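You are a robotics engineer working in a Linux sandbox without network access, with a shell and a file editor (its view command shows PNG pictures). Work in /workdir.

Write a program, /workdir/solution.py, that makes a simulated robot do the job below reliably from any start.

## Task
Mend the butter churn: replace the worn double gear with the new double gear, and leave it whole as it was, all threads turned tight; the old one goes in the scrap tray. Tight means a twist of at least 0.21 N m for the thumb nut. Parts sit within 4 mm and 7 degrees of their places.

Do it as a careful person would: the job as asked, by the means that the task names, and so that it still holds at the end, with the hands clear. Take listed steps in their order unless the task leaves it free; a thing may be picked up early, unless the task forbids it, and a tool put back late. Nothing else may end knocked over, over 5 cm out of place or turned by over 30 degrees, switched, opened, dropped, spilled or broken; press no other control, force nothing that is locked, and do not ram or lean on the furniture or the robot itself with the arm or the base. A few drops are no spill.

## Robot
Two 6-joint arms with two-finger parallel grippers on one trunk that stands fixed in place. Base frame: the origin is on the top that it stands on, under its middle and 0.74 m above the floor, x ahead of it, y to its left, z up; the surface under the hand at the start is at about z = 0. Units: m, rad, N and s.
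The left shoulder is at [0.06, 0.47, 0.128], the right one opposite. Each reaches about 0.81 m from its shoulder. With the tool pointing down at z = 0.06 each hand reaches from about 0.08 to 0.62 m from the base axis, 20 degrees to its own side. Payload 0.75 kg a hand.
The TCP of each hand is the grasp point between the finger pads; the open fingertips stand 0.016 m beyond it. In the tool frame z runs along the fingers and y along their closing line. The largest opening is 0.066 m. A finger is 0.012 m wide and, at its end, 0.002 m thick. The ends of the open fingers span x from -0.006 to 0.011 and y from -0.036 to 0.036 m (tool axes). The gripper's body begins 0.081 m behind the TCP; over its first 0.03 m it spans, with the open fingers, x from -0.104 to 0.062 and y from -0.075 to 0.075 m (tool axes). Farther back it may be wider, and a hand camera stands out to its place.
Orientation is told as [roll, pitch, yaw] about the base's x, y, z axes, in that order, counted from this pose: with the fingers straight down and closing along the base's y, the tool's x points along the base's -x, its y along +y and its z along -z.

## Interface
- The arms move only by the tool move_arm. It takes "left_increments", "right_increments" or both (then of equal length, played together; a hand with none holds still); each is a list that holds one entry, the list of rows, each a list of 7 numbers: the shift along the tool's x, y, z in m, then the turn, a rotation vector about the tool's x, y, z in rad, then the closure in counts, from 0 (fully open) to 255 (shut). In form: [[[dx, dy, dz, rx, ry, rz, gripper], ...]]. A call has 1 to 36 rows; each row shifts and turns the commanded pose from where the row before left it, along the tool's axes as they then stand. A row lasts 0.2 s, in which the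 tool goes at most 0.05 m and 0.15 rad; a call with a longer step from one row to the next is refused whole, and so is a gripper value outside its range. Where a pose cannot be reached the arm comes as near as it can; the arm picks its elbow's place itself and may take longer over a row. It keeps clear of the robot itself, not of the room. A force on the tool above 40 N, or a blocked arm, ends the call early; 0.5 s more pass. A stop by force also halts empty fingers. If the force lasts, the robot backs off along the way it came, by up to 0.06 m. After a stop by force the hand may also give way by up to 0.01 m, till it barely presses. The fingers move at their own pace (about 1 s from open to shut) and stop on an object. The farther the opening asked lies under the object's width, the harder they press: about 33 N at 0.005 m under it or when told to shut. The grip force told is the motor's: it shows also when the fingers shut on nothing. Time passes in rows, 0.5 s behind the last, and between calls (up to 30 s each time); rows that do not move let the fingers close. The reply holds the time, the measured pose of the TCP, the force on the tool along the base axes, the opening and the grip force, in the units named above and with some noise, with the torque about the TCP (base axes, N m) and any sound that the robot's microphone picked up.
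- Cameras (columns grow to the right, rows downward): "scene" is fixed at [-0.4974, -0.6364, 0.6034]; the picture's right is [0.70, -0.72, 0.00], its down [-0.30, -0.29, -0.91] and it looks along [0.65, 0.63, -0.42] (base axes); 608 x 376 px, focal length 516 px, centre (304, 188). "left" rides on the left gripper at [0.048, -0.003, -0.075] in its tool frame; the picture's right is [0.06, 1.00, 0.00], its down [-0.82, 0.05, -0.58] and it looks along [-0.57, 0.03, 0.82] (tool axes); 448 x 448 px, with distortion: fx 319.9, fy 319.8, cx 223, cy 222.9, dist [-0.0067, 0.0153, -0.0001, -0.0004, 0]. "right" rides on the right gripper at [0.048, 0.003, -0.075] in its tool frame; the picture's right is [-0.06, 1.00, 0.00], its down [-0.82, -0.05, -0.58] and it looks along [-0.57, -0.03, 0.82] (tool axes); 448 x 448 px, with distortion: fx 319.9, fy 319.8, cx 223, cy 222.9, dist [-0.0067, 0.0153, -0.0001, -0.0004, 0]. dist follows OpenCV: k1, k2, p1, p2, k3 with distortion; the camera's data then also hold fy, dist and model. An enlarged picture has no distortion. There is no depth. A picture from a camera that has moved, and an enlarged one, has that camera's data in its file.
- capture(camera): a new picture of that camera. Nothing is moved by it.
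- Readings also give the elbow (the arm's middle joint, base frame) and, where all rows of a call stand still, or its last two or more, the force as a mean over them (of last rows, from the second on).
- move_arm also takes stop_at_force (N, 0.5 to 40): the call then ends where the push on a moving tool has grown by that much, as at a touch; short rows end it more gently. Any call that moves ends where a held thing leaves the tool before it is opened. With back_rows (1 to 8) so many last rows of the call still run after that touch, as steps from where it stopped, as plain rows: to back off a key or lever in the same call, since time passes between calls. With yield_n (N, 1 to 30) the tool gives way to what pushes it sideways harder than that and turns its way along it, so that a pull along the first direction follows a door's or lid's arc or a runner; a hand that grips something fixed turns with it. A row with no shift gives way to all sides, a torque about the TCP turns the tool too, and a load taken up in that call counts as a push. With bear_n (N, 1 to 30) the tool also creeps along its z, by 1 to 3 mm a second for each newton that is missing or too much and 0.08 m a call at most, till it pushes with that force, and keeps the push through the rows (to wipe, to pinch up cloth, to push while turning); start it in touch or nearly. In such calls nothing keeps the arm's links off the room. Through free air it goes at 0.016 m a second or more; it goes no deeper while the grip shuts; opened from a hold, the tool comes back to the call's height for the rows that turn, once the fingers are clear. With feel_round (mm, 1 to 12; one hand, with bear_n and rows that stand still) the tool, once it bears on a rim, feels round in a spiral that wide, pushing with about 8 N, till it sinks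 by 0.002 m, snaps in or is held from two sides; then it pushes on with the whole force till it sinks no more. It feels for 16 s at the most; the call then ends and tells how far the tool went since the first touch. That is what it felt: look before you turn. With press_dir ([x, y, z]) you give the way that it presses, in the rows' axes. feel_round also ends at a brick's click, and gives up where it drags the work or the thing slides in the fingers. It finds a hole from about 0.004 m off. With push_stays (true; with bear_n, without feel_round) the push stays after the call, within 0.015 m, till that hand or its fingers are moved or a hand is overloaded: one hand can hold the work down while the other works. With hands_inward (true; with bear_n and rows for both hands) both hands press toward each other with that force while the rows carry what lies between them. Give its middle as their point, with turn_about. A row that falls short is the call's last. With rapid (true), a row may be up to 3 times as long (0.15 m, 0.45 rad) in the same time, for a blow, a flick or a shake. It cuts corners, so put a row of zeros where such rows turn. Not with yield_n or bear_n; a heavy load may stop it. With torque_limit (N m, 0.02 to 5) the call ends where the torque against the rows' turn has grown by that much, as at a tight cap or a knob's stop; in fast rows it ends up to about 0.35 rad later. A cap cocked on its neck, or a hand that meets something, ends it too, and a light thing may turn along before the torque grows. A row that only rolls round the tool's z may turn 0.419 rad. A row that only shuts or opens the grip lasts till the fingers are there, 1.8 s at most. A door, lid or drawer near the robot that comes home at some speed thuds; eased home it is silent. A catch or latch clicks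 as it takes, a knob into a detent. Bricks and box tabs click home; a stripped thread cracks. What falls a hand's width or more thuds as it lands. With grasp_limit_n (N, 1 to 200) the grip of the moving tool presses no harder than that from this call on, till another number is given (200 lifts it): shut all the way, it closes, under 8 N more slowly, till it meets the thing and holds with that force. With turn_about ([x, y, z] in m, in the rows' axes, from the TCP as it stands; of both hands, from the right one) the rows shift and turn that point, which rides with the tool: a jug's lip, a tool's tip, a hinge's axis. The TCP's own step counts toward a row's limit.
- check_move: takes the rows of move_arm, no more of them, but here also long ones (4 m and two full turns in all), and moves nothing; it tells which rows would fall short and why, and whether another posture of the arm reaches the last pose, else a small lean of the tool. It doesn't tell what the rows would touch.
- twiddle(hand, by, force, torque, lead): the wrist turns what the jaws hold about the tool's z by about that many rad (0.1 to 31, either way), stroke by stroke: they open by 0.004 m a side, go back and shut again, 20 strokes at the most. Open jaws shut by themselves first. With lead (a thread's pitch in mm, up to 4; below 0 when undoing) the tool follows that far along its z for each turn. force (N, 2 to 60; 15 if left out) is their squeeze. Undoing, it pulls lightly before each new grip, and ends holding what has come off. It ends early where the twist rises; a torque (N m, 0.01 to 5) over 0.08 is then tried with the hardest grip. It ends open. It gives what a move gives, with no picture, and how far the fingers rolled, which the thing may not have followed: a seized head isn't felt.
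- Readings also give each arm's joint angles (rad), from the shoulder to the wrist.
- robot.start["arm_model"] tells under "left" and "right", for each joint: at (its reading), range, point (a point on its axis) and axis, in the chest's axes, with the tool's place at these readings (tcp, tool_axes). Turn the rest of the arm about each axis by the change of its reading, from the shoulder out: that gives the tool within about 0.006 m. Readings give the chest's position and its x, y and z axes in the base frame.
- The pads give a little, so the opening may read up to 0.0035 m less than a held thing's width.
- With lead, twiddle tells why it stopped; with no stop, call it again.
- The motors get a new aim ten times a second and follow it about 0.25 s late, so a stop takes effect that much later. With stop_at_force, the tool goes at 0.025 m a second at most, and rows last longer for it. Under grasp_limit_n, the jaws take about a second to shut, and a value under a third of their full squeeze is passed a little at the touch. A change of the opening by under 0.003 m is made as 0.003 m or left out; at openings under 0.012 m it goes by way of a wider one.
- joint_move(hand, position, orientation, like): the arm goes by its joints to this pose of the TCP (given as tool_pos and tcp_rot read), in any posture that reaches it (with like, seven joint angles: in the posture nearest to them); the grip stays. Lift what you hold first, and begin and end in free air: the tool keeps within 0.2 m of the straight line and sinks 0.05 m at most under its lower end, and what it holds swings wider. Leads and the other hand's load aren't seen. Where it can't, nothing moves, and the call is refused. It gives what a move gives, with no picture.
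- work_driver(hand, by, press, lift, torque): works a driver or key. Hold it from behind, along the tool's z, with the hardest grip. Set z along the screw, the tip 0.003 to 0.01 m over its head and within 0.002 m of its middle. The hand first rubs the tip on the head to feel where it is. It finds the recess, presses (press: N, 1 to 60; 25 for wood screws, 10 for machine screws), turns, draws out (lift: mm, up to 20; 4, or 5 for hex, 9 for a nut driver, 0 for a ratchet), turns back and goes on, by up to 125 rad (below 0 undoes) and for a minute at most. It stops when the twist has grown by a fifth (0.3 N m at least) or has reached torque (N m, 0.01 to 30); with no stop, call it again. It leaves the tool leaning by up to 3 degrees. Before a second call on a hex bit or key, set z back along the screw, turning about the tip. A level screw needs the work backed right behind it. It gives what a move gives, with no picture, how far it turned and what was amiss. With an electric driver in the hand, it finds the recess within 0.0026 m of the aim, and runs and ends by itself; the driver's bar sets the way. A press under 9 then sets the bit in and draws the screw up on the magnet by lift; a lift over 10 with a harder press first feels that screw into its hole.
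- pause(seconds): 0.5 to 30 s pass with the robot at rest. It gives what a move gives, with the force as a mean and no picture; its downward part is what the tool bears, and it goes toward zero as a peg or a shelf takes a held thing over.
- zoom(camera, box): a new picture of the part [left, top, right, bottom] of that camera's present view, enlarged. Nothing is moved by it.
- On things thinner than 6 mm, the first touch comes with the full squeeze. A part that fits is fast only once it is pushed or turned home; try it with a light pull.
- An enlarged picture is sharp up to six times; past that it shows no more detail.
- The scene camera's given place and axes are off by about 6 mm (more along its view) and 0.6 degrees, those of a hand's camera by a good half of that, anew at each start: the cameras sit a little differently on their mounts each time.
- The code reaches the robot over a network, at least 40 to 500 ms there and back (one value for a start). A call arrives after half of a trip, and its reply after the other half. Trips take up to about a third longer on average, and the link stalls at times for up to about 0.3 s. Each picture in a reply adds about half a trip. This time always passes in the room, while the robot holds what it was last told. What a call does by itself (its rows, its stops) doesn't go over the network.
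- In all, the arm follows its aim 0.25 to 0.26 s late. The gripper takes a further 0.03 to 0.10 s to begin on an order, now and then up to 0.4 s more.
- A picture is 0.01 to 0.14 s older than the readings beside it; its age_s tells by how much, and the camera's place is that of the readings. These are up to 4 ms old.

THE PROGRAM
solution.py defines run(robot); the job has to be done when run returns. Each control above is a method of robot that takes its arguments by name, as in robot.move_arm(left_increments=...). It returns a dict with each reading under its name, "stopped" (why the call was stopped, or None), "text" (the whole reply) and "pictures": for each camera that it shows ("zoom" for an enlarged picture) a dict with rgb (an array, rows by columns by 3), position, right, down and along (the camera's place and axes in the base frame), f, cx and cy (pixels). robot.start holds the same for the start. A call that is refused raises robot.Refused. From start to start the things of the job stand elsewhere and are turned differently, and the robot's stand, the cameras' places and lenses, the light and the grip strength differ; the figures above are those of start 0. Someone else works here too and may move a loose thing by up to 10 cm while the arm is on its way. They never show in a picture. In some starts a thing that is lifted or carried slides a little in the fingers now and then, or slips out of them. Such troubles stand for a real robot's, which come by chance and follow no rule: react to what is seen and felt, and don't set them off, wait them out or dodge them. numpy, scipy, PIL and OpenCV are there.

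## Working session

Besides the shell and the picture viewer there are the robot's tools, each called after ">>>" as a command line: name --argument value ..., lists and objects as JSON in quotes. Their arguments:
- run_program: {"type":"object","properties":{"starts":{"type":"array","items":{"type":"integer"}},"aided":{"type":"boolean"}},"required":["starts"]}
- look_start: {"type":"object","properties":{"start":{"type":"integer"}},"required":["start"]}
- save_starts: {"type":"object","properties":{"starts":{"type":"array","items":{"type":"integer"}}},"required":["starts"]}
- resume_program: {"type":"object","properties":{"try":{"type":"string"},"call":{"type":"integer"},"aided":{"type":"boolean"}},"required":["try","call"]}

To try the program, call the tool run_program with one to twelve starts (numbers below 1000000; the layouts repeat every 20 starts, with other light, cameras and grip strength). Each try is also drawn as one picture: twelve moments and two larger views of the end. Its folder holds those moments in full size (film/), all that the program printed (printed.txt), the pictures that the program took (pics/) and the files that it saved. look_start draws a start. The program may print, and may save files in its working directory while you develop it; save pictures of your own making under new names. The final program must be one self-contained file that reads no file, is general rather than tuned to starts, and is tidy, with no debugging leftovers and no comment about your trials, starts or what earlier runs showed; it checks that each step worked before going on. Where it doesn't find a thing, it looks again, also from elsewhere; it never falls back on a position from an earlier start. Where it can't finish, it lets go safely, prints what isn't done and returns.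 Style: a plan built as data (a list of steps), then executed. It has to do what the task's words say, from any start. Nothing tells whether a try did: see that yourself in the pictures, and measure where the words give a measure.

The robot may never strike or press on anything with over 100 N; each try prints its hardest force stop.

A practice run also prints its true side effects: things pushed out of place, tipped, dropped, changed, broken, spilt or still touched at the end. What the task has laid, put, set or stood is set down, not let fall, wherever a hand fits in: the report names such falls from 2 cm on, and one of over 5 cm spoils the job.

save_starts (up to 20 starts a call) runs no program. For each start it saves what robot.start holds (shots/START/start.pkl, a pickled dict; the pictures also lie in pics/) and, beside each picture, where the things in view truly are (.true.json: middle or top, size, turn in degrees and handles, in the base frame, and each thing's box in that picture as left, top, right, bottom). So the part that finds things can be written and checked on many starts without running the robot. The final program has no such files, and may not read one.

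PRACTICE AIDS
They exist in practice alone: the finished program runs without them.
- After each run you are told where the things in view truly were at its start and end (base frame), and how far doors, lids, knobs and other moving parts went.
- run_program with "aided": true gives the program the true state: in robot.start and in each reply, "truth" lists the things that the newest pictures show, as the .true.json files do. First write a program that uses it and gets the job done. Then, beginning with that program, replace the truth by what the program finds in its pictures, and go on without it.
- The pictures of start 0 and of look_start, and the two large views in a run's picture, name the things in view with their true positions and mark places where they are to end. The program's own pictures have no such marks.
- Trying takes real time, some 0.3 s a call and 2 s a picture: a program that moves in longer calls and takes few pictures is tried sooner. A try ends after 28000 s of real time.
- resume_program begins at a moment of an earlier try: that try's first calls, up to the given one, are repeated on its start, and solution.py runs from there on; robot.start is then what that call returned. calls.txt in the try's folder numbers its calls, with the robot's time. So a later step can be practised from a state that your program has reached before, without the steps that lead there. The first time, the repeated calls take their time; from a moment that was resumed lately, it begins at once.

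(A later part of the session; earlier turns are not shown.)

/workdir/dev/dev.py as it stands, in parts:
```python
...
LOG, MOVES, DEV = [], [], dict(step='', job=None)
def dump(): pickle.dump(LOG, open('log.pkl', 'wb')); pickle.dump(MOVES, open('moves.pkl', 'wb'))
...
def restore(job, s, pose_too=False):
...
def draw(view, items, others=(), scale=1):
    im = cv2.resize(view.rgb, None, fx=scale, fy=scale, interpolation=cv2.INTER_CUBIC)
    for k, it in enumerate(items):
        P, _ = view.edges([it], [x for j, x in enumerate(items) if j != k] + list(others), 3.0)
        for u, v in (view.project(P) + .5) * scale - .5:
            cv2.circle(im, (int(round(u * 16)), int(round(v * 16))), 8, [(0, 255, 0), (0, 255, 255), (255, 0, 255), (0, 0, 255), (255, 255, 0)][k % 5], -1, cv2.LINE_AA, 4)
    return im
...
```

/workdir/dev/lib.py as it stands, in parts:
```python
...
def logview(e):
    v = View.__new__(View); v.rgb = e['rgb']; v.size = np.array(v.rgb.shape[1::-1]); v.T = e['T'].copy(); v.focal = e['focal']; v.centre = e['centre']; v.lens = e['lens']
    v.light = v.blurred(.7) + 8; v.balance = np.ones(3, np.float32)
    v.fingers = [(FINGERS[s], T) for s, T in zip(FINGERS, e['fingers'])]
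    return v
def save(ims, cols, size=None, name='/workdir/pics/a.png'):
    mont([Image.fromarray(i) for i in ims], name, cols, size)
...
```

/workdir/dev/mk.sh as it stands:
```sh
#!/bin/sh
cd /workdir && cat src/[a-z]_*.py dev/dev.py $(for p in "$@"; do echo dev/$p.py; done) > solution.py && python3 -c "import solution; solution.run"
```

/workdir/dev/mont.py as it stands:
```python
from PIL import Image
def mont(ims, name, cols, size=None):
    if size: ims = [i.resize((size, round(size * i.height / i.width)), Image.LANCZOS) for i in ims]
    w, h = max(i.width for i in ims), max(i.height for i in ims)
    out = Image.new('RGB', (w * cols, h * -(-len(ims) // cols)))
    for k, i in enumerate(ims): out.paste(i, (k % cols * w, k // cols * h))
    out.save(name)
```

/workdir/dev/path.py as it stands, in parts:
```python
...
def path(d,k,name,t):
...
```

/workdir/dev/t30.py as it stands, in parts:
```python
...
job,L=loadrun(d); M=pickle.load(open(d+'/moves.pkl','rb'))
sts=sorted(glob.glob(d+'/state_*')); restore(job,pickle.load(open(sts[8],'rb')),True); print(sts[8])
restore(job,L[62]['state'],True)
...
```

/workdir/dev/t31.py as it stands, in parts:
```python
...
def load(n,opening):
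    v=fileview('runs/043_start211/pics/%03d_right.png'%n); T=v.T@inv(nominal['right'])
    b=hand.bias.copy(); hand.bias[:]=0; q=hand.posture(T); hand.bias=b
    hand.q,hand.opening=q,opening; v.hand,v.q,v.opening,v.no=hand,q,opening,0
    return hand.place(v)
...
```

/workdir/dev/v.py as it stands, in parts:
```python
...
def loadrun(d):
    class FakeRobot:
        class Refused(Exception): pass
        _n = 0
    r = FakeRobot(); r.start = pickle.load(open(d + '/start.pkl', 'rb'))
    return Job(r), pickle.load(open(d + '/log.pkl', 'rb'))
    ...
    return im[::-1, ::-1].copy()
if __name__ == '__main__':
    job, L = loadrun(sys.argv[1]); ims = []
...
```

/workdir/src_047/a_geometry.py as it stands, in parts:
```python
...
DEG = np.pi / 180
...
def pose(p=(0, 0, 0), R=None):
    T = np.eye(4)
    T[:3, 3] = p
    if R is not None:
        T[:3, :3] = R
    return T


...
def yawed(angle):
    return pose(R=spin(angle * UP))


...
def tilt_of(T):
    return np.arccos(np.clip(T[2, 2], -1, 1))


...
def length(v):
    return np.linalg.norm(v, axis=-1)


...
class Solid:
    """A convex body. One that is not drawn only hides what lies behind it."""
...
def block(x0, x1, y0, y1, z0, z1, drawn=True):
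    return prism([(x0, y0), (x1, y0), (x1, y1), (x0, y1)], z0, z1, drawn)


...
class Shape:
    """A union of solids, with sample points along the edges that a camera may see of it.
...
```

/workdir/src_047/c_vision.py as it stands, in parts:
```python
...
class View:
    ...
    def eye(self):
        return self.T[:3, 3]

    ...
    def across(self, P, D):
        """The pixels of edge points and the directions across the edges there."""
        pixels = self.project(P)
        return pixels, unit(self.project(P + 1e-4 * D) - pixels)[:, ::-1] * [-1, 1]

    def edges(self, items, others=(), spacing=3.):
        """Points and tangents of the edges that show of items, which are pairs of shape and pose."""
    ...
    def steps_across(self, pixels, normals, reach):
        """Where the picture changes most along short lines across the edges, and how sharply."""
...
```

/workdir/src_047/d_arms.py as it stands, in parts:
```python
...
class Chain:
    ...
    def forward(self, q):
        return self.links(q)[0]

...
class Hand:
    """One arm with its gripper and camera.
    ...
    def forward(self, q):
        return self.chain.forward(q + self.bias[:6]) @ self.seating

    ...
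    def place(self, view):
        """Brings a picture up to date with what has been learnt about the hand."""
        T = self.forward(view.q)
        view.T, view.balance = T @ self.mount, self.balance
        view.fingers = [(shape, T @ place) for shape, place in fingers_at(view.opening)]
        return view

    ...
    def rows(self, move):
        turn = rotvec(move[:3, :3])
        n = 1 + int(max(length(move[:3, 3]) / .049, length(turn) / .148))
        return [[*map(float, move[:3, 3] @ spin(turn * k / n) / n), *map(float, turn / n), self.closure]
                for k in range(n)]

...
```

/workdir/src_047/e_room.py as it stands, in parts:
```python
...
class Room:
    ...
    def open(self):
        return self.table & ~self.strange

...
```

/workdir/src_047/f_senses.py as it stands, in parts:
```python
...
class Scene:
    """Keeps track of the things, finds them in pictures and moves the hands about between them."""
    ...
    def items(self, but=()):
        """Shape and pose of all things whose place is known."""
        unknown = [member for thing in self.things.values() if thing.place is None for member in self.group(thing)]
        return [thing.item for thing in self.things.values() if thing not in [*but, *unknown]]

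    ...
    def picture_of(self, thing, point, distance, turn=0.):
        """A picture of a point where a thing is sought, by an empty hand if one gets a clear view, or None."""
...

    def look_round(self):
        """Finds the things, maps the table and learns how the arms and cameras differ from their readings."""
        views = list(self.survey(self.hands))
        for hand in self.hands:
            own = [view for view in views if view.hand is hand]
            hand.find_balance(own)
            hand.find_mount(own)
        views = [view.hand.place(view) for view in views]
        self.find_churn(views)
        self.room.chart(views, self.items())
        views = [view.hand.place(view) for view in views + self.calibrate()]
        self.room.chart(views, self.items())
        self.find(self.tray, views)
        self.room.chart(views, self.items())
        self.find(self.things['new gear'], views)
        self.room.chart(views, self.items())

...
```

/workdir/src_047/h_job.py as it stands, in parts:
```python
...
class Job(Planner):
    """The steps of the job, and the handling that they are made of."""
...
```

```bash
cd /workdir && cat dev/lib.py; cat > dev/lf1.py <<'E'
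exec(open('/workdir/dev/v.py').read().split("if __name__")[0])
import json
def leaflets():
    out={}
    for f in glob.glob('/workdir/shots/*/pics/*.true.json'):
        t=json.load(open(f)); t=t if isinstance(t,list) else t.get('things',t)
        for x in t:
            if x['name']=='leaflet': out[int(f.split('/')[3])]=x
    for d in glob.glob('/workdir/runs/0[34]*/log.pkl'):
        n=int(d.split('start')[1].split('/')[0])%20
        if n not in out:
            for e in pickle.load(open(d,'rb')):
                for x in e.get('truth') or []:
                    if x['name']=='leaflet': out[n]=x
    return out
LF=leaflets(); pickle.dump(LF,open('/workdir/dev/leaflets.pkl','wb'))
for k in sorted(LF): print(k,LF[k]['centre'],LF[k]['size'],LF[k]['yaw'])
E
python3 dev/lf1.py; ls runs/*/log.pkl | tr '\n' ' '
```

```text
import sys, pickle, glob, json, os, time
_src = ''.join(open(f).read() for f in sorted(glob.glob('/workdir/src/[a-z]_*.py')))
exec(compile(_src + open('/workdir/dev/dev.py').read(), 'all', 'exec'))
sys.path.insert(0, '/workdir/dev')
from mont import mont
def logview(e):
    v = View.__new__(View); v.rgb = e['rgb']; v.size = np.array(v.rgb.shape[1::-1]); v.T = e['T'].copy(); v.focal = e['focal']; v.centre = e['centre']; v.lens = e['lens']
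    v.light = v.blurred(.7) + 8; v.balance = np.ones(3, np.float32)
    v.fingers = [(FINGERS[s], T) for s, T in zip(FINGERS, e['fingers'])]
    return v
def save(ims, cols, size=None, name='/workdir/pics/a.png'):
    mont([Image.fromarray(i) for i in ims], name, cols, size)
def fileview(f):
    j = json.load(open(f[:-4] + '.json')); j['rgb'] = np.array(Image.open(f).convert('RGB')); v = View(j); v.fingers = []; return v
0 [0.377, -0.234, 0.133] [0.42, 0.193, 0.265] -99.0
1 [0.443, -0.294, 0.133] [0.42, 0.193, 0.265] -99.0
2 [0.428, -0.292, 0.133] [0.42, 0.193, 0.265] -89.0
3 [0.45, -0.275, 0.133] [0.42, 0.193, 0.265] -99.0
4 [0.38, -0.319, 0.133] [0.42, 0.193, 0.265] -78.0
5 [0.297, -0.26, 0.133] [0.42, 0.193, 0.265] -85.0
6 [0.437, -0.266, 0.133] [0.42, 0.193, 0.265] -102.0
7 [0.403, -0.213, 0.133] [0.42, 0.193, 0.265] -87.0
8 [0.478, -0.194, 0.133] [0.42, 0.193, 0.265] -82.0
9 [0.421, -0.276, 0.133] [0.42, 0.193, 0.265] -89.0
10 [0.398, -0.276, 0.133] [0.42, 0.193, 0.265] -91.0
11 [0.46, -0.267, 0.133] [0.42, 0.193, 0.265] -81.0
12 [0.476, -0.24, 0.133] [0.42, 0.193, 0.265] -86.0
13 [0.412, -0.281, 0.133] [0.42, 0.193, 0.265] -86.0
14 [0.391, -0.305, 0.133] [0.42, 0.193, 0.265] -93.0
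15 [0.433, -0.196, 0.133] [0.42, 0.193, 0.265] -95.0
16 [0.373, -0.212, 0.133] [0.42, 0.193, 0.265] -71.0
17 [0.436, -0.205, 0.133] [0.42, 0.193, 0.265] -99.0
18 [0.393, -0.214, 0.133] [0.42, 0.193, 0.265] -92.0
19 [0.424, -0.348, 0.133] [0.42, 0.193, 0.265] -83.0
runs/004_start17/log.pkl runs/005_start8/log.pkl runs/006_start16/log.pkl runs/007_start17/log.pkl runs/009_start17/log.pkl runs/010_start10/log.pkl runs/010_start13/log.pkl runs/010_start19/log.pkl runs/010_start2/log.pkl runs/011_start2/log.pkl runs/012_start2/log.pkl runs/013_start2/log.pkl runs/014_start2/log.pkl runs/014_start22/log.pkl runs/016_start2/log.pkl runs/016_start6/log.pkl runs/017_start24/log.pkl runs/017_start8/log.pkl runs/018_start1/log.pkl runs/018_start12/log.pkl runs/018_start21/log.pkl runs/018_start5/log.pkl runs/019_start5/log.pkl runs/019_start8/log.pkl runs/020_start40/log.pkl runs/020_start41/log.pkl runs/020_start42/log.pkl runs/020_start43/log.pkl runs/020_start44/log.pkl runs/020_start46/log.pkl runs/020_start47/log.pkl runs/020_start49/log.pkl runs/020_start50/log.pkl runs/020_start51/log.pkl runs/021_start41/log.pkl runs/021_start43/log.pkl runs/022_start43/log.pkl runs/023_start43/log.pkl runs/024_start60/log.pkl runs/024_start65/log.pkl runs/024_start68/log.pkl runs/024_start71/log.pkl runs/025_start71/log.pkl runs/025_start72/log.pkl runs/025_start73/log.pkl runs/025_start85/log.pkl runs/026_start88/log.pkl runs/026_start94/log.pkl runs/027_start88/log.pkl runs/028_start88/log.pkl runs/029_start90/log.pkl runs/029_start92/log.pkl runs/030_start90/log.pkl runs/031_start90/log.pkl runs/032_start93/log.pkl runs/032_start96/log.pkl runs/033_start102/log.pkl runs/033_start103/log.pkl runs/033_start106/log.pkl runs/033_start97/log.pkl runs/033_start98/log.pkl runs/033_start99/log.pkl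 runs/034_start107/log.pkl runs/034_start108/log.pkl runs/035_start108/log.pkl runs/036_start108/log.pkl runs/037_start115/log.pkl runs/037_start116/log.pkl runs/038_start114/log.pkl runs/038_start118/log.pkl runs/039_start120/log.pkl runs/039_start124/log.pkl runs/039_start125/log.pkl runs/039_start137/log.pkl runs/040_start121/log.pkl runs/040_start122/log.pkl runs/040_start123/log.pkl runs/040_start130/log.pkl runs/040_start131/log.pkl runs/040_start137/log.pkl runs/041_start126/log.pkl runs/041_start127/log.pkl runs/041_start128/log.pkl runs/041_start129/log.pkl runs/042_start145/log.pkl runs/042_start146/log.pkl runs/042_start147/log.pkl runs/042_start148/log.pkl runs/042_start149/log.pkl runs/042_start152/log.pkl runs/042_start153/log.pkl runs/042_start154/log.pkl runs/042_start158/log.pkl runs/042_start159/log.pkl runs/044_start211/log.pkl 
```

```bash
cd /workdir && python3 - <<'E'
import cv2,numpy as np
fs=['runs/047_start225/pics/%s.png'%n for n in ('472_left','508_left','489_left','593_left','499_left','670_right')]+['runs/047_start228/pics/%s.png'%n for n in ('490_left','476_right')]
ims=[cv2.imread(f) for f in fs]
cv2.imwrite('pics/a.png',np.vstack([np.hstack(ims[:4]),np.hstack(ims[4:])]))
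E
```

```text
(no output)
```

View /workdir/pics/a.png

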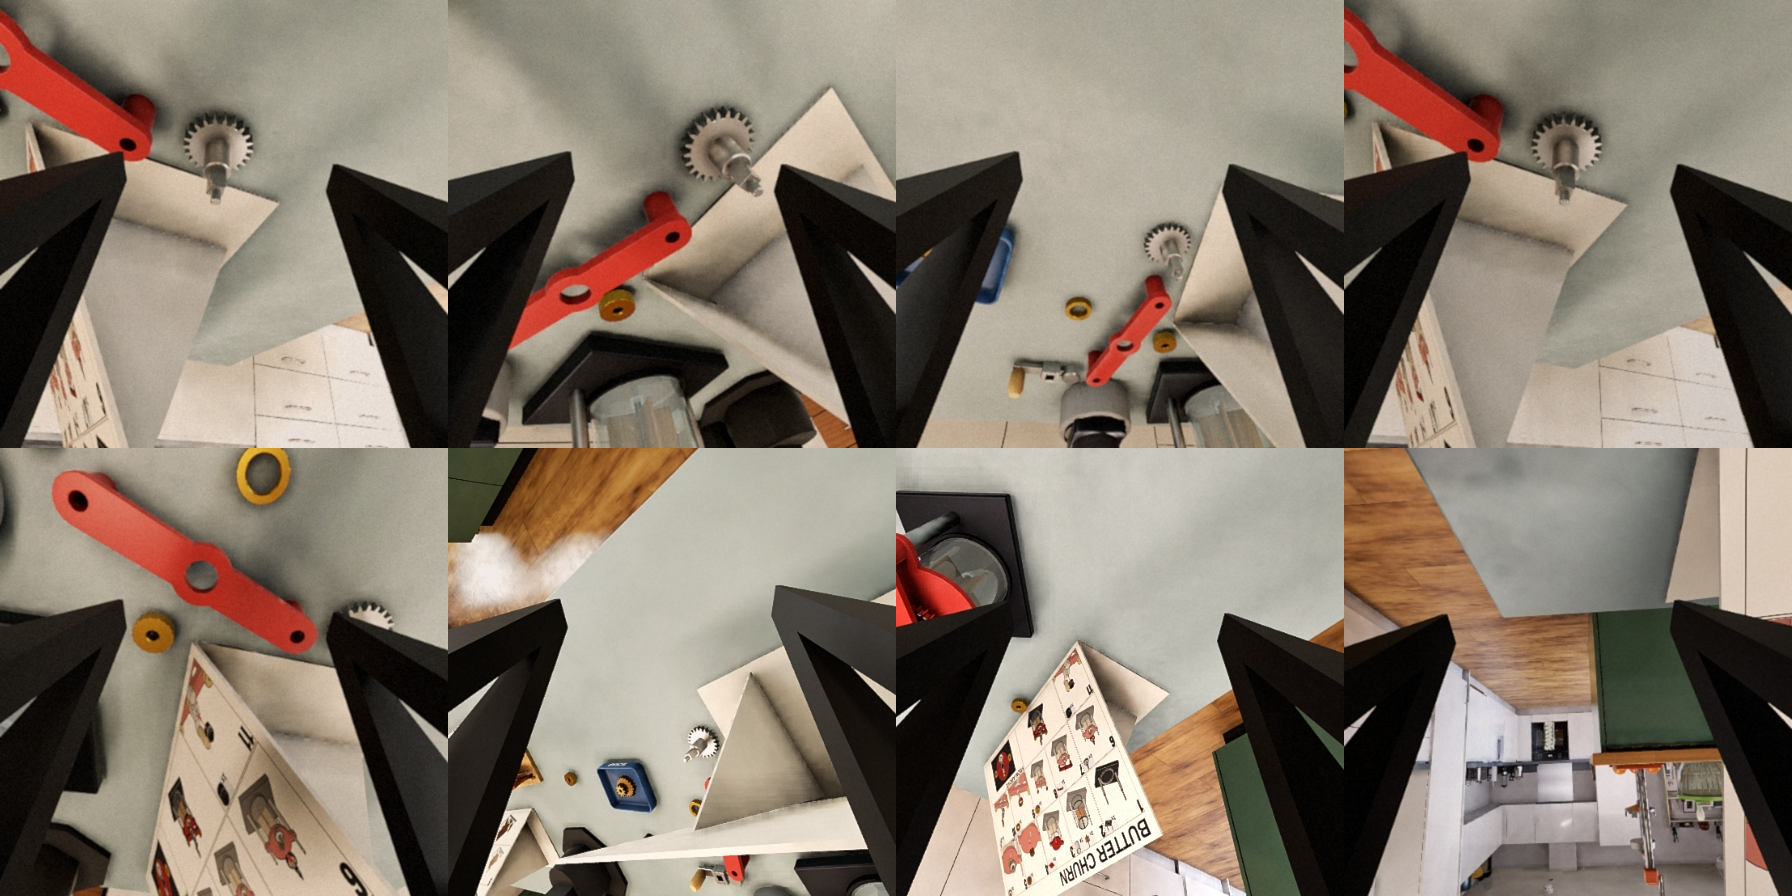

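```bash
cd /workdir && cat > dev/lf2.py <<'E'
exec(open('/workdir/dev/v.py').read().split("if __name__")[0])
LF=pickle.load(open('/workdir/dev/leaflets.pkl','rb'))
def truepose(d):
    x=LF[int(d.split('start')[1])%20]; return pose([*x['centre'][:2],0])@yawed(x['yaw']*DEG)
def surveyed(d):
    """job in the state after look_round, with its survey + calibration views"""
    job,L=loadrun(d); DEV['job']=job; DEV['quiet']=True
    s=pickle.load(open(sorted(glob.glob(d+'/state_*'))[1],'rb')); restore(job,s,True); views=[]
    if not LOG: LOG.append(dict(fits=[]))
    for e in L:
        if e['tag']!='look_round': break
        v=logview(e); v.hand=job.hands[e['side']=='right']; v.q=e['q']; v.opening=e['state']['hands'][e['side']=='right']['opening']; v.no=0; v.who=e['who']
        views.append(v.hand.place(v))
    return job,views
if __name__=='__main__':
    t=time.time()
    LEAF=Shape([Solid([(x,y,z) for x in (-210,210) for y,z in ((-96.5,2),(-94.5,0),(38,265),(40,264))]),block(-210,210,-94,96.5,0,2)])
    print(time.time()-t)
    job,views=surveyed(sys.argv[1]); T=truepose(sys.argv[1]); ims=[]
    for k,v in enumerate(views):
        if len(v.edges([(LEAF,T)],v.fingers)[0])>60: ims.append(draw(v,[(LEAF,T)],v.fingers)); print(k,v.who)
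    save(ims[:12],4,448)
E
python3 dev/lf2.py runs/042_start145
```

```text
0.015246152877807617
1 survey<look_round
2 survey<look_round
3 survey<look_round
4 survey<look_round
6 survey<look_round
7 survey<look_round
8 survey<look_round
9 survey<look_round
10 survey<look_round
11 survey<look_round
12 look_at<calibrate<look_round
14 look_at<calibrate<look_round
15 look_at<calibrate<look_round
16 look_at<calibrate<look_round
17 look_at<calibrate<look_round
19 look_at<calibrate<look_round
20 look_at<picture_of<look_closely
22 look_at<picture_of<look_closely
```

View /workdir/pics/a.png

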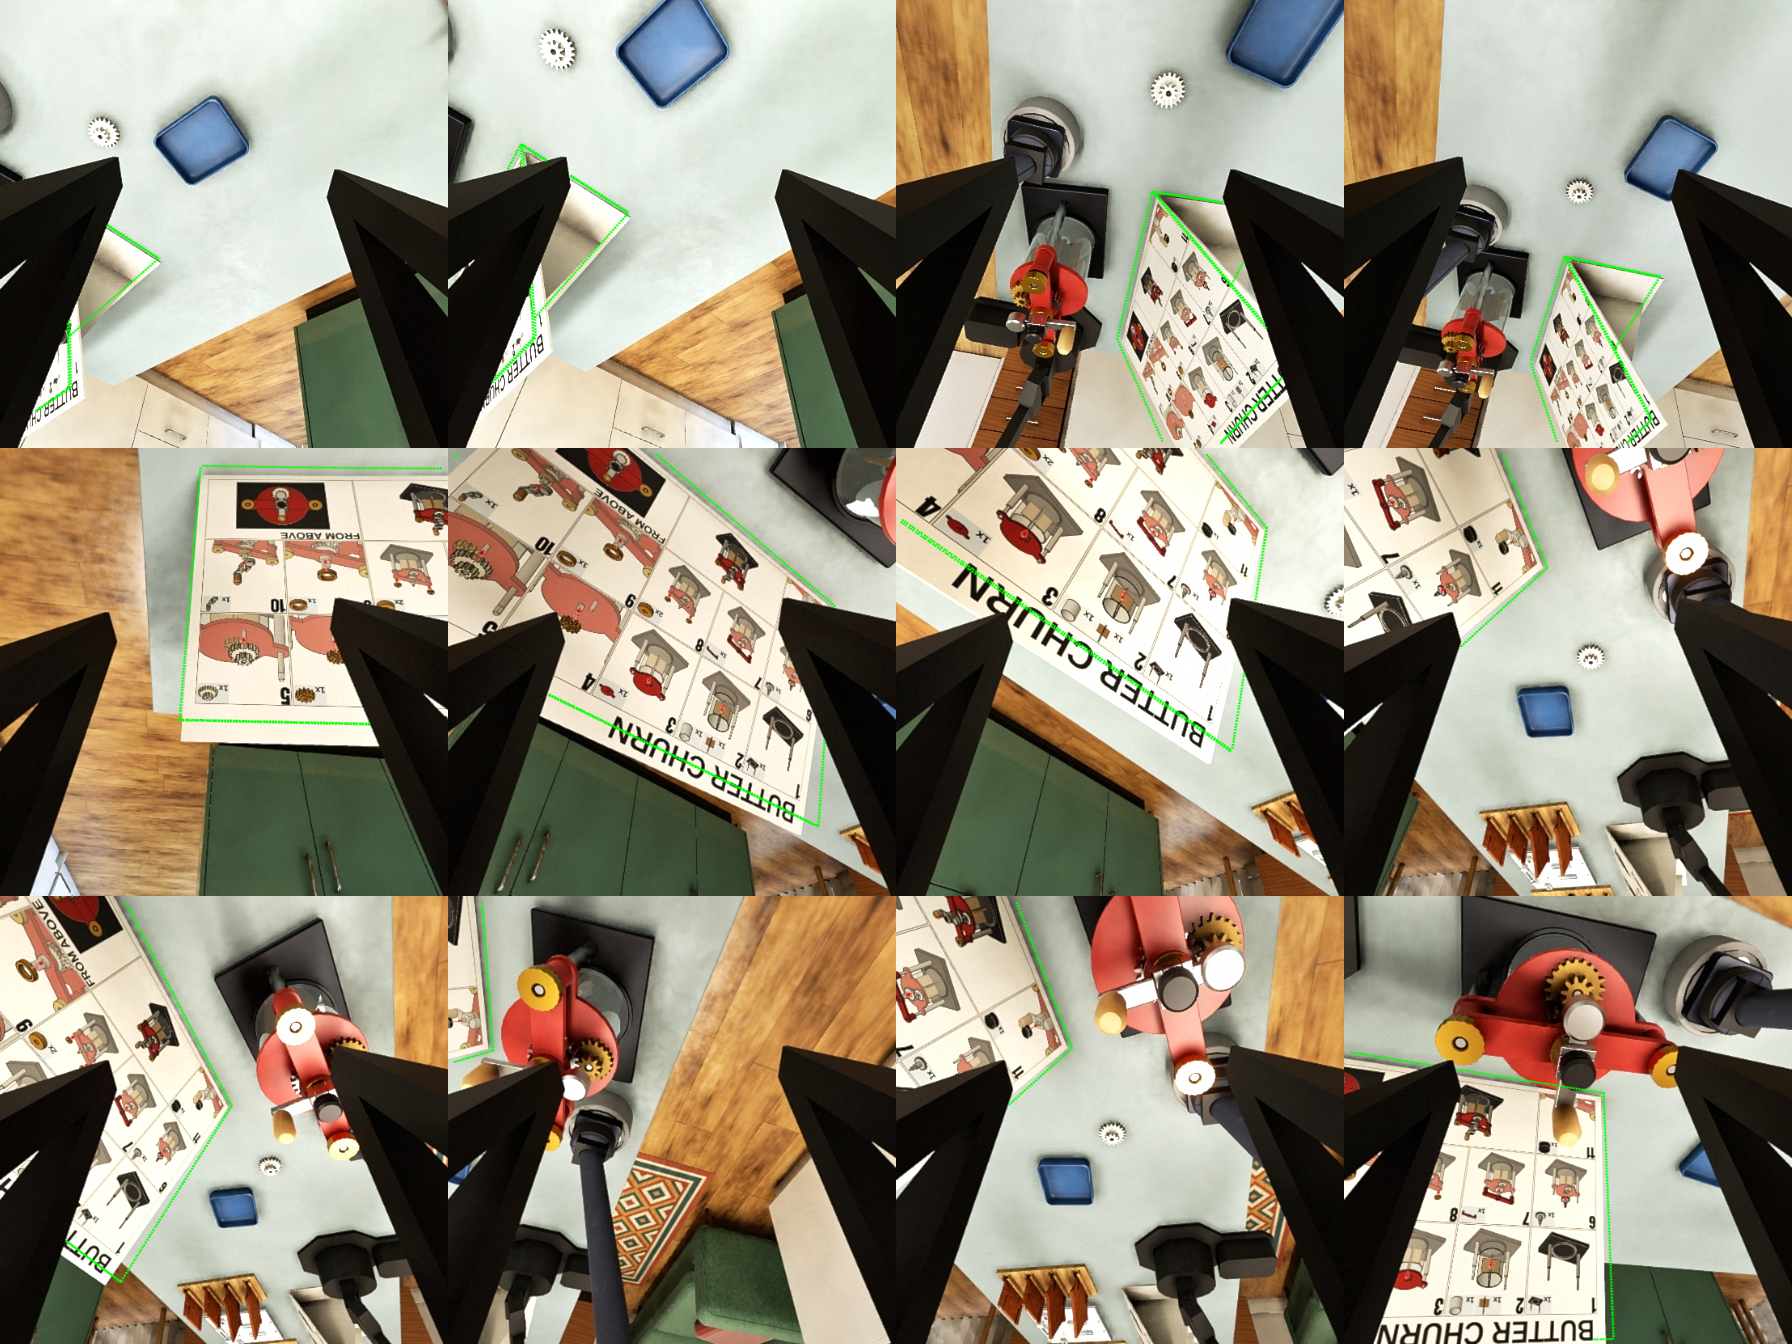

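```bash
cd /workdir && cat > dev/lf3.py <<'E'
exec(open('/workdir/dev/lf2.py').read().split("if __name__=='__main__'")[0])
from scipy.optimize import least_squares
def model(p):
    y0,z0,y1,z1,y2,w=p
    return Shape([Solid([(x,y,z) for x in (-w,w) for y,z in ((y0,z0),(y0+.5,z0-.3),(y1,z1),(y1+.5,z1-.3))]),block(-w,w,y0+3,y2,1.2,1.5)])
data=[(surveyed(d),truepose(d)) for d in sys.argv[1:]]
def score(p):
    S=model(p); s=0
    for (job,views),T in data:
        for v in views[:20]:
            P,D=v.edges([(S,T)],v.fingers+job.items(),5.)
            if len(P)<20: continue
            px,n=v.across(P,D); place,st=v.steps_across(px,n,8)
            s+=(st*np.exp(-.5*(place/2.5)**2)).max(1).sum()-.3*len(P)
    return s
p=np.array([-95,2,52,262,96.5,210.])
for step in (4,2,1):
    for k in (2,3,0,4,5,2,3):
        c=[p+np.eye(6)[k]*step*j for j in (-1,0,1)]; sc=[score(x) for x in c]; p=c[int(np.argmax(sc))]
    print(p,max(sc),flush=True)
E
time python3 dev/lf3.py runs/042_start145 runs/042_start147 runs/042_start158 runs/039_start120
```

```text
[-91.    2.   56.  262.   96.5 210. ] 2191.451642268124
[-93.    2.   58.  262.   96.5 208. ] 2320.788703435161
[-93.    2.   57.  263.   96.5 209. ] 2341.477783708367
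real	0m25.003s
user	0m24.878s
sys	0m0.280s
```

```bash
cd /workdir && cat > dev/t33.py <<'E'
exec(open('/workdir/dev/lf2.py').read().split("if __name__=='__main__'")[0])
job,views=surveyed('runs/039_start120')
h=job.hands[1]; print(h.chain.low,h.chain.high)
b=job.things['bridge']
for n in ('cap','crank','collar','first nut','second nut'): job.things[n].on=None; job.things[n].place=None
b.on=None; b.place=pose([.2,-.32,0])@yawed(-108*DEG); b.missing=True
def follow(self,path,**how):
    print('path',len(path),how); 
    for q in path[::2]+[path[-1]]: print('  ',q,self.forward(q)[:3,3]*1e3,'tilt %.0f'%(180-tilt_of(self.forward(q))/DEG))
    self.q=path[-1]; return True
Hand.follow=follow; Hand.look=lambda self: 1; Scene.see=lambda *a: True
job.busy=h
dist=.115+.7*length(np.ptp(b.shape.corners[:,:2],axis=0))
for side in (0,80*DEG): job.picture_of(b,np.array([.216,-.322,.018]),dist,side)
E
python3 dev/t33.py; grep -n "short by\|out of reach\|limit" runs/04[456]*/out.txt runs/04[0-2]*/out.txt | cut -c1-330 | head -20
```

```text
[-3.05 -1.82  0.03 -3.05 -1.83 -3.05] [3.05 1.22 3.11 3.05 2.2  3.05]
path 18 {}
   [ 1.39  0.36  1.54 -0.01  1.26 -1.42] [137.48 -31.14  91.26] tilt 0
   [ 1.39  0.32  1.44 -0.01  1.41 -1.42] [137.48 -31.14 141.26] tilt 0
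   [ 1.34  0.24  1.44 -0.01  1.49 -1.32] [153.32 -52.54 174.47] tilt 0
   [ 1.25  0.11  1.58 -0.01  1.48 -1.11] [179.2  -98.25 187.31] tilt 0
   [ 1.16 -0.02  1.71 -0.01  1.47 -0.91] [ 197.05 -146.4   195.15] tilt 0
   [ 1.07 -0.15  1.85 -0.01  1.47 -0.7 ] [ 206.87 -195.26  197.83] tilt 0
   [ 0.98 -0.28  1.99 -0.01  1.46 -0.5 ] [ 209.   -243.16  195.27] tilt 0
   [ 0.89 -0.41  2.12 -0.01  1.45 -0.29] [ 204.15 -288.58  187.48] tilt 0
   [ 0.8  -0.54  2.26 -0.01  1.44 -0.09] [ 193.29 -330.21  174.58] tilt 0
   [ 0.75 -0.61  2.33 -0.01  1.44  0.02] [ 185.98 -349.27  166.26] tilt 0
path 10 {}
   [ 0.75 -0.62  2.25 -0.01  1.53  0.02] [ 185.99 -349.27  191.26] tilt 0
   [ 0.7  -0.58  2.23 -0.01  1.52 -0.44] [ 200.25 -349.82  191.75] tilt 0
   [ 0.64 -0.54  2.2  -0.01  1.5  -0.89] [ 214.96 -351.52  191.85] tilt 0
   [ 0.59 -0.51  2.18 -0.01  1.49 -1.35] [ 230.02 -354.4   191.55] tilt 0
   [ 0.56 -0.48  2.24 -0.01  1.39 -1.58] [ 237.64 -356.29  166.26] tilt 0
   [ 0.56 -0.48  2.24 -0.01  1.39 -1.58] [ 237.64 -356.29  166.26] tilt 0
runs/041_start126/out.txt:91:    r #79 t234 travel<look_at<picture_of p [ 191.61 -433.44   89.92] r-0.73 miss [-2.36  2.36 41.18  0.93 -0.35 -0.34] F [ 0.  -0.4  1.3] Mz -0.03 w66.0 right hand out of reach, approached as far as the arm can: row 29 (row 29: the arm would meet the robot's body
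runs/041_start126/out.txt:93:    r #80 t236 travel<look_at<picture_of p [ 193.12 -426.78   88.89] r-0.73 miss [ -19.42 -121.98   -7.02  -29.75   38.96   16.89] F [2.4 0.6 0.4] Mz 0.01 w66.0 right hand out of reach, approached as far as the arm can: row 3 (row 3: the arm would meet the robot's body; 
runs/041_start126/out.txt:95:    r #81 t237 travel<look_at<picture_of p [ 194.7  -419.41   91.37] r-0.73 miss [ -17.84 -114.62   -4.55  -29.5    34.53   18.18] F [ 1.7 -0.5  0.9] Mz 0.00 w66.0 right hand out of reach, approached as far as the arm can: row 3 (row 3: the arm would meet the robot's body; 
runs/041_start126/out.txt:97:    r #82 t239 travel<look_at<picture_of p [ 196.15 -412.7    92.7 ] r-0.73 miss [ -16.4  -107.91   -3.21  -29.07   30.49   19.42] F [2.5 1.1 0.5] Mz 0.03 w66.0 right hand out of reach, approached as far as the arm can: row 3 (row 3: the arm would meet the robot's body; 
runs/041_start126/out.txt:131:    r #107 t320 travel<look_at<picture_of p [ 191.33 -440.99   88.77] r-0.73 miss [-1.76 -0.56 40.03  0.1  -0.19 -0.17] F [-0.1  0.   1.1] Mz 0.00 w66.0 right hand out of reach, approached as far as the arm can: row 31 (row 31: the arm would meet the robot's body
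runs/041_start126/out.txt:146:    r #119 t369 travel<look_at<picture_of p [ 196.98 -440.32   89.93] r-0.71 miss [ 2.68  2.99 41.19  0.11 -0.74 -0.26] F [ 0.8 -0.4  1.2] Mz -0.04 w66.0 right hand out of reach, approached as far as the arm can: row 29 (row 29: the arm would meet the robot's body
runs/041_start126/out.txt:208:lay_aside crank: the crank is out of reach
runs/041_start126/out.txt:209:lay_aside crank: the crank is out of reach
runs/041_start126/out.txt:210:lay_aside crank: the crank is out of reach
runs/041_start126/out.txt:211:lay_aside crank: the crank is out of reach
runs/041_start126/out.txt:212:lay_aside crank: the crank is out of reach
runs/041_start126/out.txt:213:lay_aside crank: the crank is out of reach
runs/041_start126/out.txt:214:lay_aside crank: the crank is out of reach
runs/041_start127/out.txt:149:    r #121 t312 go<reach_for<take p [  24.99 -290.11   32.27] r0.67 miss [ 1.53  0.3   4.66 -0.04 -0.12  0.33] F [0.  0.1 1.5] Mz 0.04 w31.5 right hand out of reach, approached as far as the arm can: row 6 (row 6: the arm would meet the robot's body; 
runs/042_start153/out.txt:347:    r #306 t662 travel<reach_for<take p [ 66.8  -18.54  85.62] r-0.65 miss [-20.34   8.84  32.6    1.23  -2.24   1.47] F [0.5 0.4 1.7] Mz 0.00 w36.2 right hand out of reach, approached as far as the arm can: row 1 (row 1: the arm would meet the robot's body; 
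```

```bash
cd /workdir && cat runs/047_start220/pics/394_right.json; echo; cat dev/p5.py | head -40; cat dev/drop.py; cat dev/slip.py; grep -h "check_move" -r dev/*.py | head; grep -h "out of reach\|short by" runs/04[1-6]*/out.txt | cut -c1-700 | sed 's/.*w[0-9.]* //' | sort | uniq -c | sort -rn | head
```

```text
{"position": [0.0886, -0.3316, 0.2758], "right": [-0.0876, 0.9959, -0.0232], "down": [0.8196, 0.0852, 0.5666], "along": [0.5662, 0.0306, -0.8237], "f": 319.9, "cx": 223.0, "cy": 222.9, "fy": 319.8, "dist": [-0.0067, 0.0153, -0.0001, -0.0004, 0], "model": "radial", "age_s": 0.103}
PLAN = [('look_round',), ('lay_aside', 'cap'), ('lay_aside', 'crank'), ('lay_aside', 'collar'), ('unscrew', 'first nut'),
        ('drop', 'first nut', 75, 1), ('drop', 'first nut', 0, 3, .2), ('drop', 'first nut', 'churn', 6), ('drop', 'first nut', 5, 5, .2), ('drop', 'first nut', 'churn', 9),
        ('drop', 'new gear', 80, 3), ('drop', 'crank', 70, 4), ('drop', 'cap', 80, 5), ('drop', 'collar', 'churn', 7), ('rest',)]
def _run(robot):
    job = Job(robot)
    for step in PLAN:
        carry_out(job, *step)

# ---- drop tests: let parts fall in various ways, and recover them
def drop(self, name, how, seed, height=.1):
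    part = self.things[name]; rng = np.random.default_rng(seed)
    if DEV.get('dropped') != (name, how, seed):
        DEV['dropped'] = (name, how, seed)
        hand = self.take(part)
        if how == 'churn':
            T = hand.T.copy(); a = rng.uniform(0, 6.28); T[:3, 3] = apply(self.churn.T, [.05 * np.cos(a), .04 * np.sin(a), .27])
            q = hand.posture(T)
            if q is None:
                T[:3, :3] = spin(bearing(T[:3, 3] - hand.shoulder) * UP) @ FINGERS_DOWN; q = hand.posture(T)
            self.travel(hand, q)
        else:
            goal = self.free_place(hand, part, replace(part.grip_of(hand), proper=False))
            self.bring(hand, part, goal, height)
            env = self.envelope(hand)
            for k in range(200):
                T = raised(hand.T, rng.uniform(-.04, .03)) @ pose(R=spin([rng.uniform(-.2, .2), rng.choice([-1, 1]) * how * DEG, 0]))
                T = pose(T[:3, 3], spin(rng.uniform(-2, 2) * UP) @ T[:3, :3])
                q = hand.posture(T)
                if q is not None and env.of_arm(q) > .02: self.travel(hand, q); break
        hand.grip(hand.opening + (.004 if seed % 2 else .02)); hand.send([hand.still()] * 8)
        print('DROP', name, how, 'from', (part.middle * 1e3).round())
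        raise Failed('dropped')
    self.lay_aside(name)
Job.drop = drop
_find = Scene.find
def _fi(self, thing, views=()):
    n = len(LOG); _find(self, thing, views)
    print('FOUND', thing.name, 'after', len(LOG) - n, 'pictures at', (thing.middle * 1e3).round(), 'tilt %.0f' % (tilt_of(thing.T) / DEG), getattr(thing.on, 'name', None), 'view', len(LOG) - 1)
Scene.find = _fi
def carry_out(job, action, *names):
    if names and names[0] in DEV.get('gone', []): return True
    DEV['step'] = ' '.join(map(str, (action, *names))); t = time.time(); n = job.hands[0].robot._n
    pickle.dump(state(job), open('state_%04d.pkl' % n, 'wb')); print('==', DEV['step'], 'from call', n); ok = False
    for _ in range(ATTEMPTS):
        try:
            job.take_stock(); getattr(job, action)(*names); ok = True; break
        except Failed as trouble:
            print(DEV['step'] + ':', trouble)
            if 'not to be found' in str(trouble):
                for t_ in job.things.values():
                    if t_.missing: t_.missing = False; t_.put(pose([-.3, 0, -.7]), None); DEV.setdefault('gone', []).append(t_.name)
                ok = True; break
    print('   done', ok, 'real %.0f' % (time.time() - t)); pickle.dump(state(job), open('state_%04d.pkl' % job.hands[0].robot._n, 'wb')); dump(); return ok

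# ---- a forced slip at a random point of the first carry of each step, with the real recovery
TRUE = {'cap': 'crank cap', 'crank': 'churn crank', 'collar': 'crank collar', 'first nut': 'thumb nut', 'second nut': 'thumb nut', 'bridge': 'gear bridge', 'crank gear': 'crank gear', 'worn gear': 'worn double gear', 'new gear': 'new double gear'}
_follow2 = Hand.follow
def _f2(self, path, *a, **k):
    if DEV.get('arm') and self.hold and not k and not a:
        DEV['arm'] = None; qs = [self.q]
        for q in path: qs += list(np.linspace(qs[-1], q, 5)[1:])
        n = int(DEV['rng'].uniform(0, 1) ** 1.3 * (len(qs) - 1))
        _follow2(self, (path[:(n - 1) // 4] + [qs[n]]) if n else [self.q]); self.grip(self.opening + .004); self.send([self.still()] * 3); self.forget_aim()
        part = DEV['job'].carried()[0]; print('DROP', part.name, 'from', (part.middle * 1e3).round(), 'call', self.robot._n)
        raise Failed('forced')
    return _follow2(self, path, *a, **k)
Hand.follow = _f2
def true_near(thing):
    ts = [x for x in DEV.get('truth') or [] if x['name'] == TRUE.get(thing.name)]
    t = min(ts, key=lambda x: length(np.array(x['centre']) - thing.middle), default=None)
    return 'truth none' if t is None else 'truth off %s tilt %d' % (((np.array(t['centre']) - thing.middle) * 1e3).round(), t['tilt'])
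_find = Scene.find
def _fi(self, thing, views=()):
    n = len(LOG); _find(self, thing, views)
    print('FOUND', thing.name, 'views %d:%d' % (n, len(LOG)), 'at', (thing.middle * 1e3).round(), 'tilt %.0f' % (tilt_of(thing.T) / DEG), getattr(thing.on, 'name', None), true_near(thing))
Scene.find = _fi
_lift3 = Job.lift
def _li3(self, hand, part, height):
    if not part.grip.proper: print('PINCH', part.name, hand.side, 'lean %.0f' % (180 - tilt_of(hand.T) / DEG), 'width %.1f' % (part.grip.width * 1e3), 'call', hand.robot._n)
    _lift3(self, hand, part, height)
Job.lift = _li3
_td = Job.touch_down
def _td3(self, hand, part, goal):
    if tilt_of(goal) > .1 or not part.grip.proper: print('DOWN', part.name, hand.side, 'at', (goal[:3, 3] * 1e3).round(), 'tilt %.0f' % (tilt_of(goal) / DEG), 'lean %.0f' % (180 - tilt_of(hand.T) / DEG), 'call', hand.robot._n)
    return _td(self, hand, part, goal)
Job.touch_down = _td3
def set_on(self, name):
    nut = self.things[name]
    if nut.on is not self.churn: self.let_go(self.insert(nut, short=THREAD), nut, self.churn)
Job.set_on = set_on
_take_stock = Job.take_stock
def _ts(self):
    self.write_off_drops(); pickle.dump(state(self), open('state_%04d.pkl' % self.hands[0].robot._n, 'wb')); _take_stock(self)
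Job.take_stock = _ts
CHANCE = 1; T0 = time.time(); LIMIT = 2700
_look4 = Hand.look
def _l4(self):
    if time.time() - T0 > LIMIT: print('time cap'); raise SystemExit
    return _look4(self)
Hand.look = _l4
def _run(robot):
    job = Job(robot); DEV['rng'] = np.random.default_rng(int(abs(robot.start['right_tool_pos'][0]) * 1e4) + len(PLAN))
    try:
        for step in PLAN:
            step = ('set_on', step[1]) if step[0] == 'screw_on' else step
            DEV['arm'] = len(step) > 1 and step[0] != 'reserve_room' and DEV['rng'].uniform() < CHANCE
            if not carry_out(job, *step):
                print('GIVEN UP', step); return
    except SystemExit: pass
                    r = robot.check_move(right_increments=[rows])
        ck = robot.check_move(**{A.side + '_increments': [A.rows(p, R, 1, 1)]})
      7 lay_aside crank: the crank is out of reach
      3 3: the arm would meet the robot's body; 
      2 29: the arm would meet the robot's body
      1 6: the arm would meet the robot's body; 
      1 31: the arm would meet the robot's body
      1 1: the arm would meet the robot's body; 
```

```bash
cd /workdir && cat > dev/p7.py <<'E'
def probe(self):
    b = self.things['bridge']; dist = .115 + .7 * length(np.ptp(b.shape.corners[:, :2], axis=0))
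    for side in (0, 80 * DEG, -80 * DEG, 160 * DEG):
        try: self.picture_of(self.things['new gear'], np.array([.2, -.325, .018]), dist, side)
        except Failed as e: print('PROBE failed', side, e)
Job.probe = probe
_send7 = Hand.send
def _s7(self, rows, **how):
    if DEV['step'] == 'probe':
        t = time.time(); c = self.robot.check_move(**{f'{self.side}_increments': [rows[:36]]})
        print('  CHECK', len(rows), '%.2f' % (time.time() - t), {k: v for k, v in c.items() if k != 'pictures'})
    ok = _send7(self, rows, **how)
    if not ok: print('  FULL', self.q, self.aim, [l for l in self.reply['text'].split('\n') if 'reach' in l or 'short' in l], self.reply['stopped'])
    return ok
Hand.send = _s7
_f7 = Hand.follow
def _ff7(self, path, *a, **k):
    if DEV['step'] == 'probe': print('  PATH', *['%s %s' % (q, self.forward(q)[:3, 3] * 1e3) for q in path[::2] + [path[-1]]], sep='\n     ')
    return _f7(self, path, *a, **k)
Hand.follow = _ff7
PLAN = [('look_round',), ('probe',)]
E
sh dev/mk.sh p7
```

```text
(no output)
```

>>> run_program --starts '[220]' --aided true

```text
start 220: the program ran to its end; ended at 165 s after 64 calls; force stops 0; side effects: none; picture: runs/048_start220/film.png
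truly, at the start (base frame, m): churn frame middle [0.046, -0.198, 0.096], turned -58.0 degrees; churn jar middle [0.046, -0.198, 0.078], turned -58.0 degrees; churn paddle middle [0.046, -0.198, 0.094], turned -58.0 degrees; gear plate middle [0.046, -0.198, 0.148], turned -58.0 degrees; small gear middle [0.046, -0.198, 0.148], turned -58.0 degrees; crank gear middle [0.046, -0.198, 0.183], turned -58.0 degrees; gear bridge middle [0.046, -0.198, 0.16], turned -58.0 degrees; crank collar middle [0.046, -0.198, 0.183], turned -58.0 degrees; churn crank middle [0.05, -0.196, 0.208], turned -58.0 degrees; crank cap middle [0.046, -0.198, 0.211], turned -58.0 degrees; thumb nut middle [0.008, -0.137, 0.186], turned -58.0 degrees; thumb nut middle [0.084, -0.259, 0.186], turned -58.0 degrees; worn double gear middle [0.018, -0.215, 0.153], turned -58.0 degrees; door gable middle [0.33, 0.525, 0.073], turned 90.0 degrees; window gable middle [0.27, 0.525, 0.073], turned 90.0 degrees; gingerbread wall middle [0.39, 0.525, 0.045], turned 90.0 degrees
truly, at the end (base frame, m): churn frame middle [0.046, -0.198, 0.096], turned -58.0 degrees; churn jar middle [0.046, -0.198, 0.078], turned -58.0 degrees; churn paddle middle [0.046, -0.198, 0.094], turned -58.0 degrees; gear plate middle [0.046, -0.198, 0.148], turned -58.0 degrees; small gear middle [0.046, -0.198, 0.148], turned -58.0 degrees; new double gear middle [0.123, -0.028, 0.011], turned 51.0 degrees; crank gear middle [0.046, -0.198, 0.183], turned -58.0 degrees; gear bridge middle [0.046, -0.198, 0.16], turned -58.0 degrees; crank collar middle [0.046, -0.198, 0.183], turned -58.0 degrees; churn crank middle [0.05, -0.196, 0.208], turned -58.0 degrees; crank cap middle [0.046, -0.198, 0.211], turned -58.0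 degrees; thumb nut middle [0.008, -0.137, 0.186], turned -58.0 degrees; thumb nut middle [0.084, -0.259, 0.186], turned -58.0 degrees; worn double gear middle [0.018, -0.215, 0.153], turned -58.0 degrees; churn scrap top [0.089, 0.146, 0.004], turned -73.0 degrees; leaflet middle [0.377, -0.234, 0.133], turned -99.0 degrees
```

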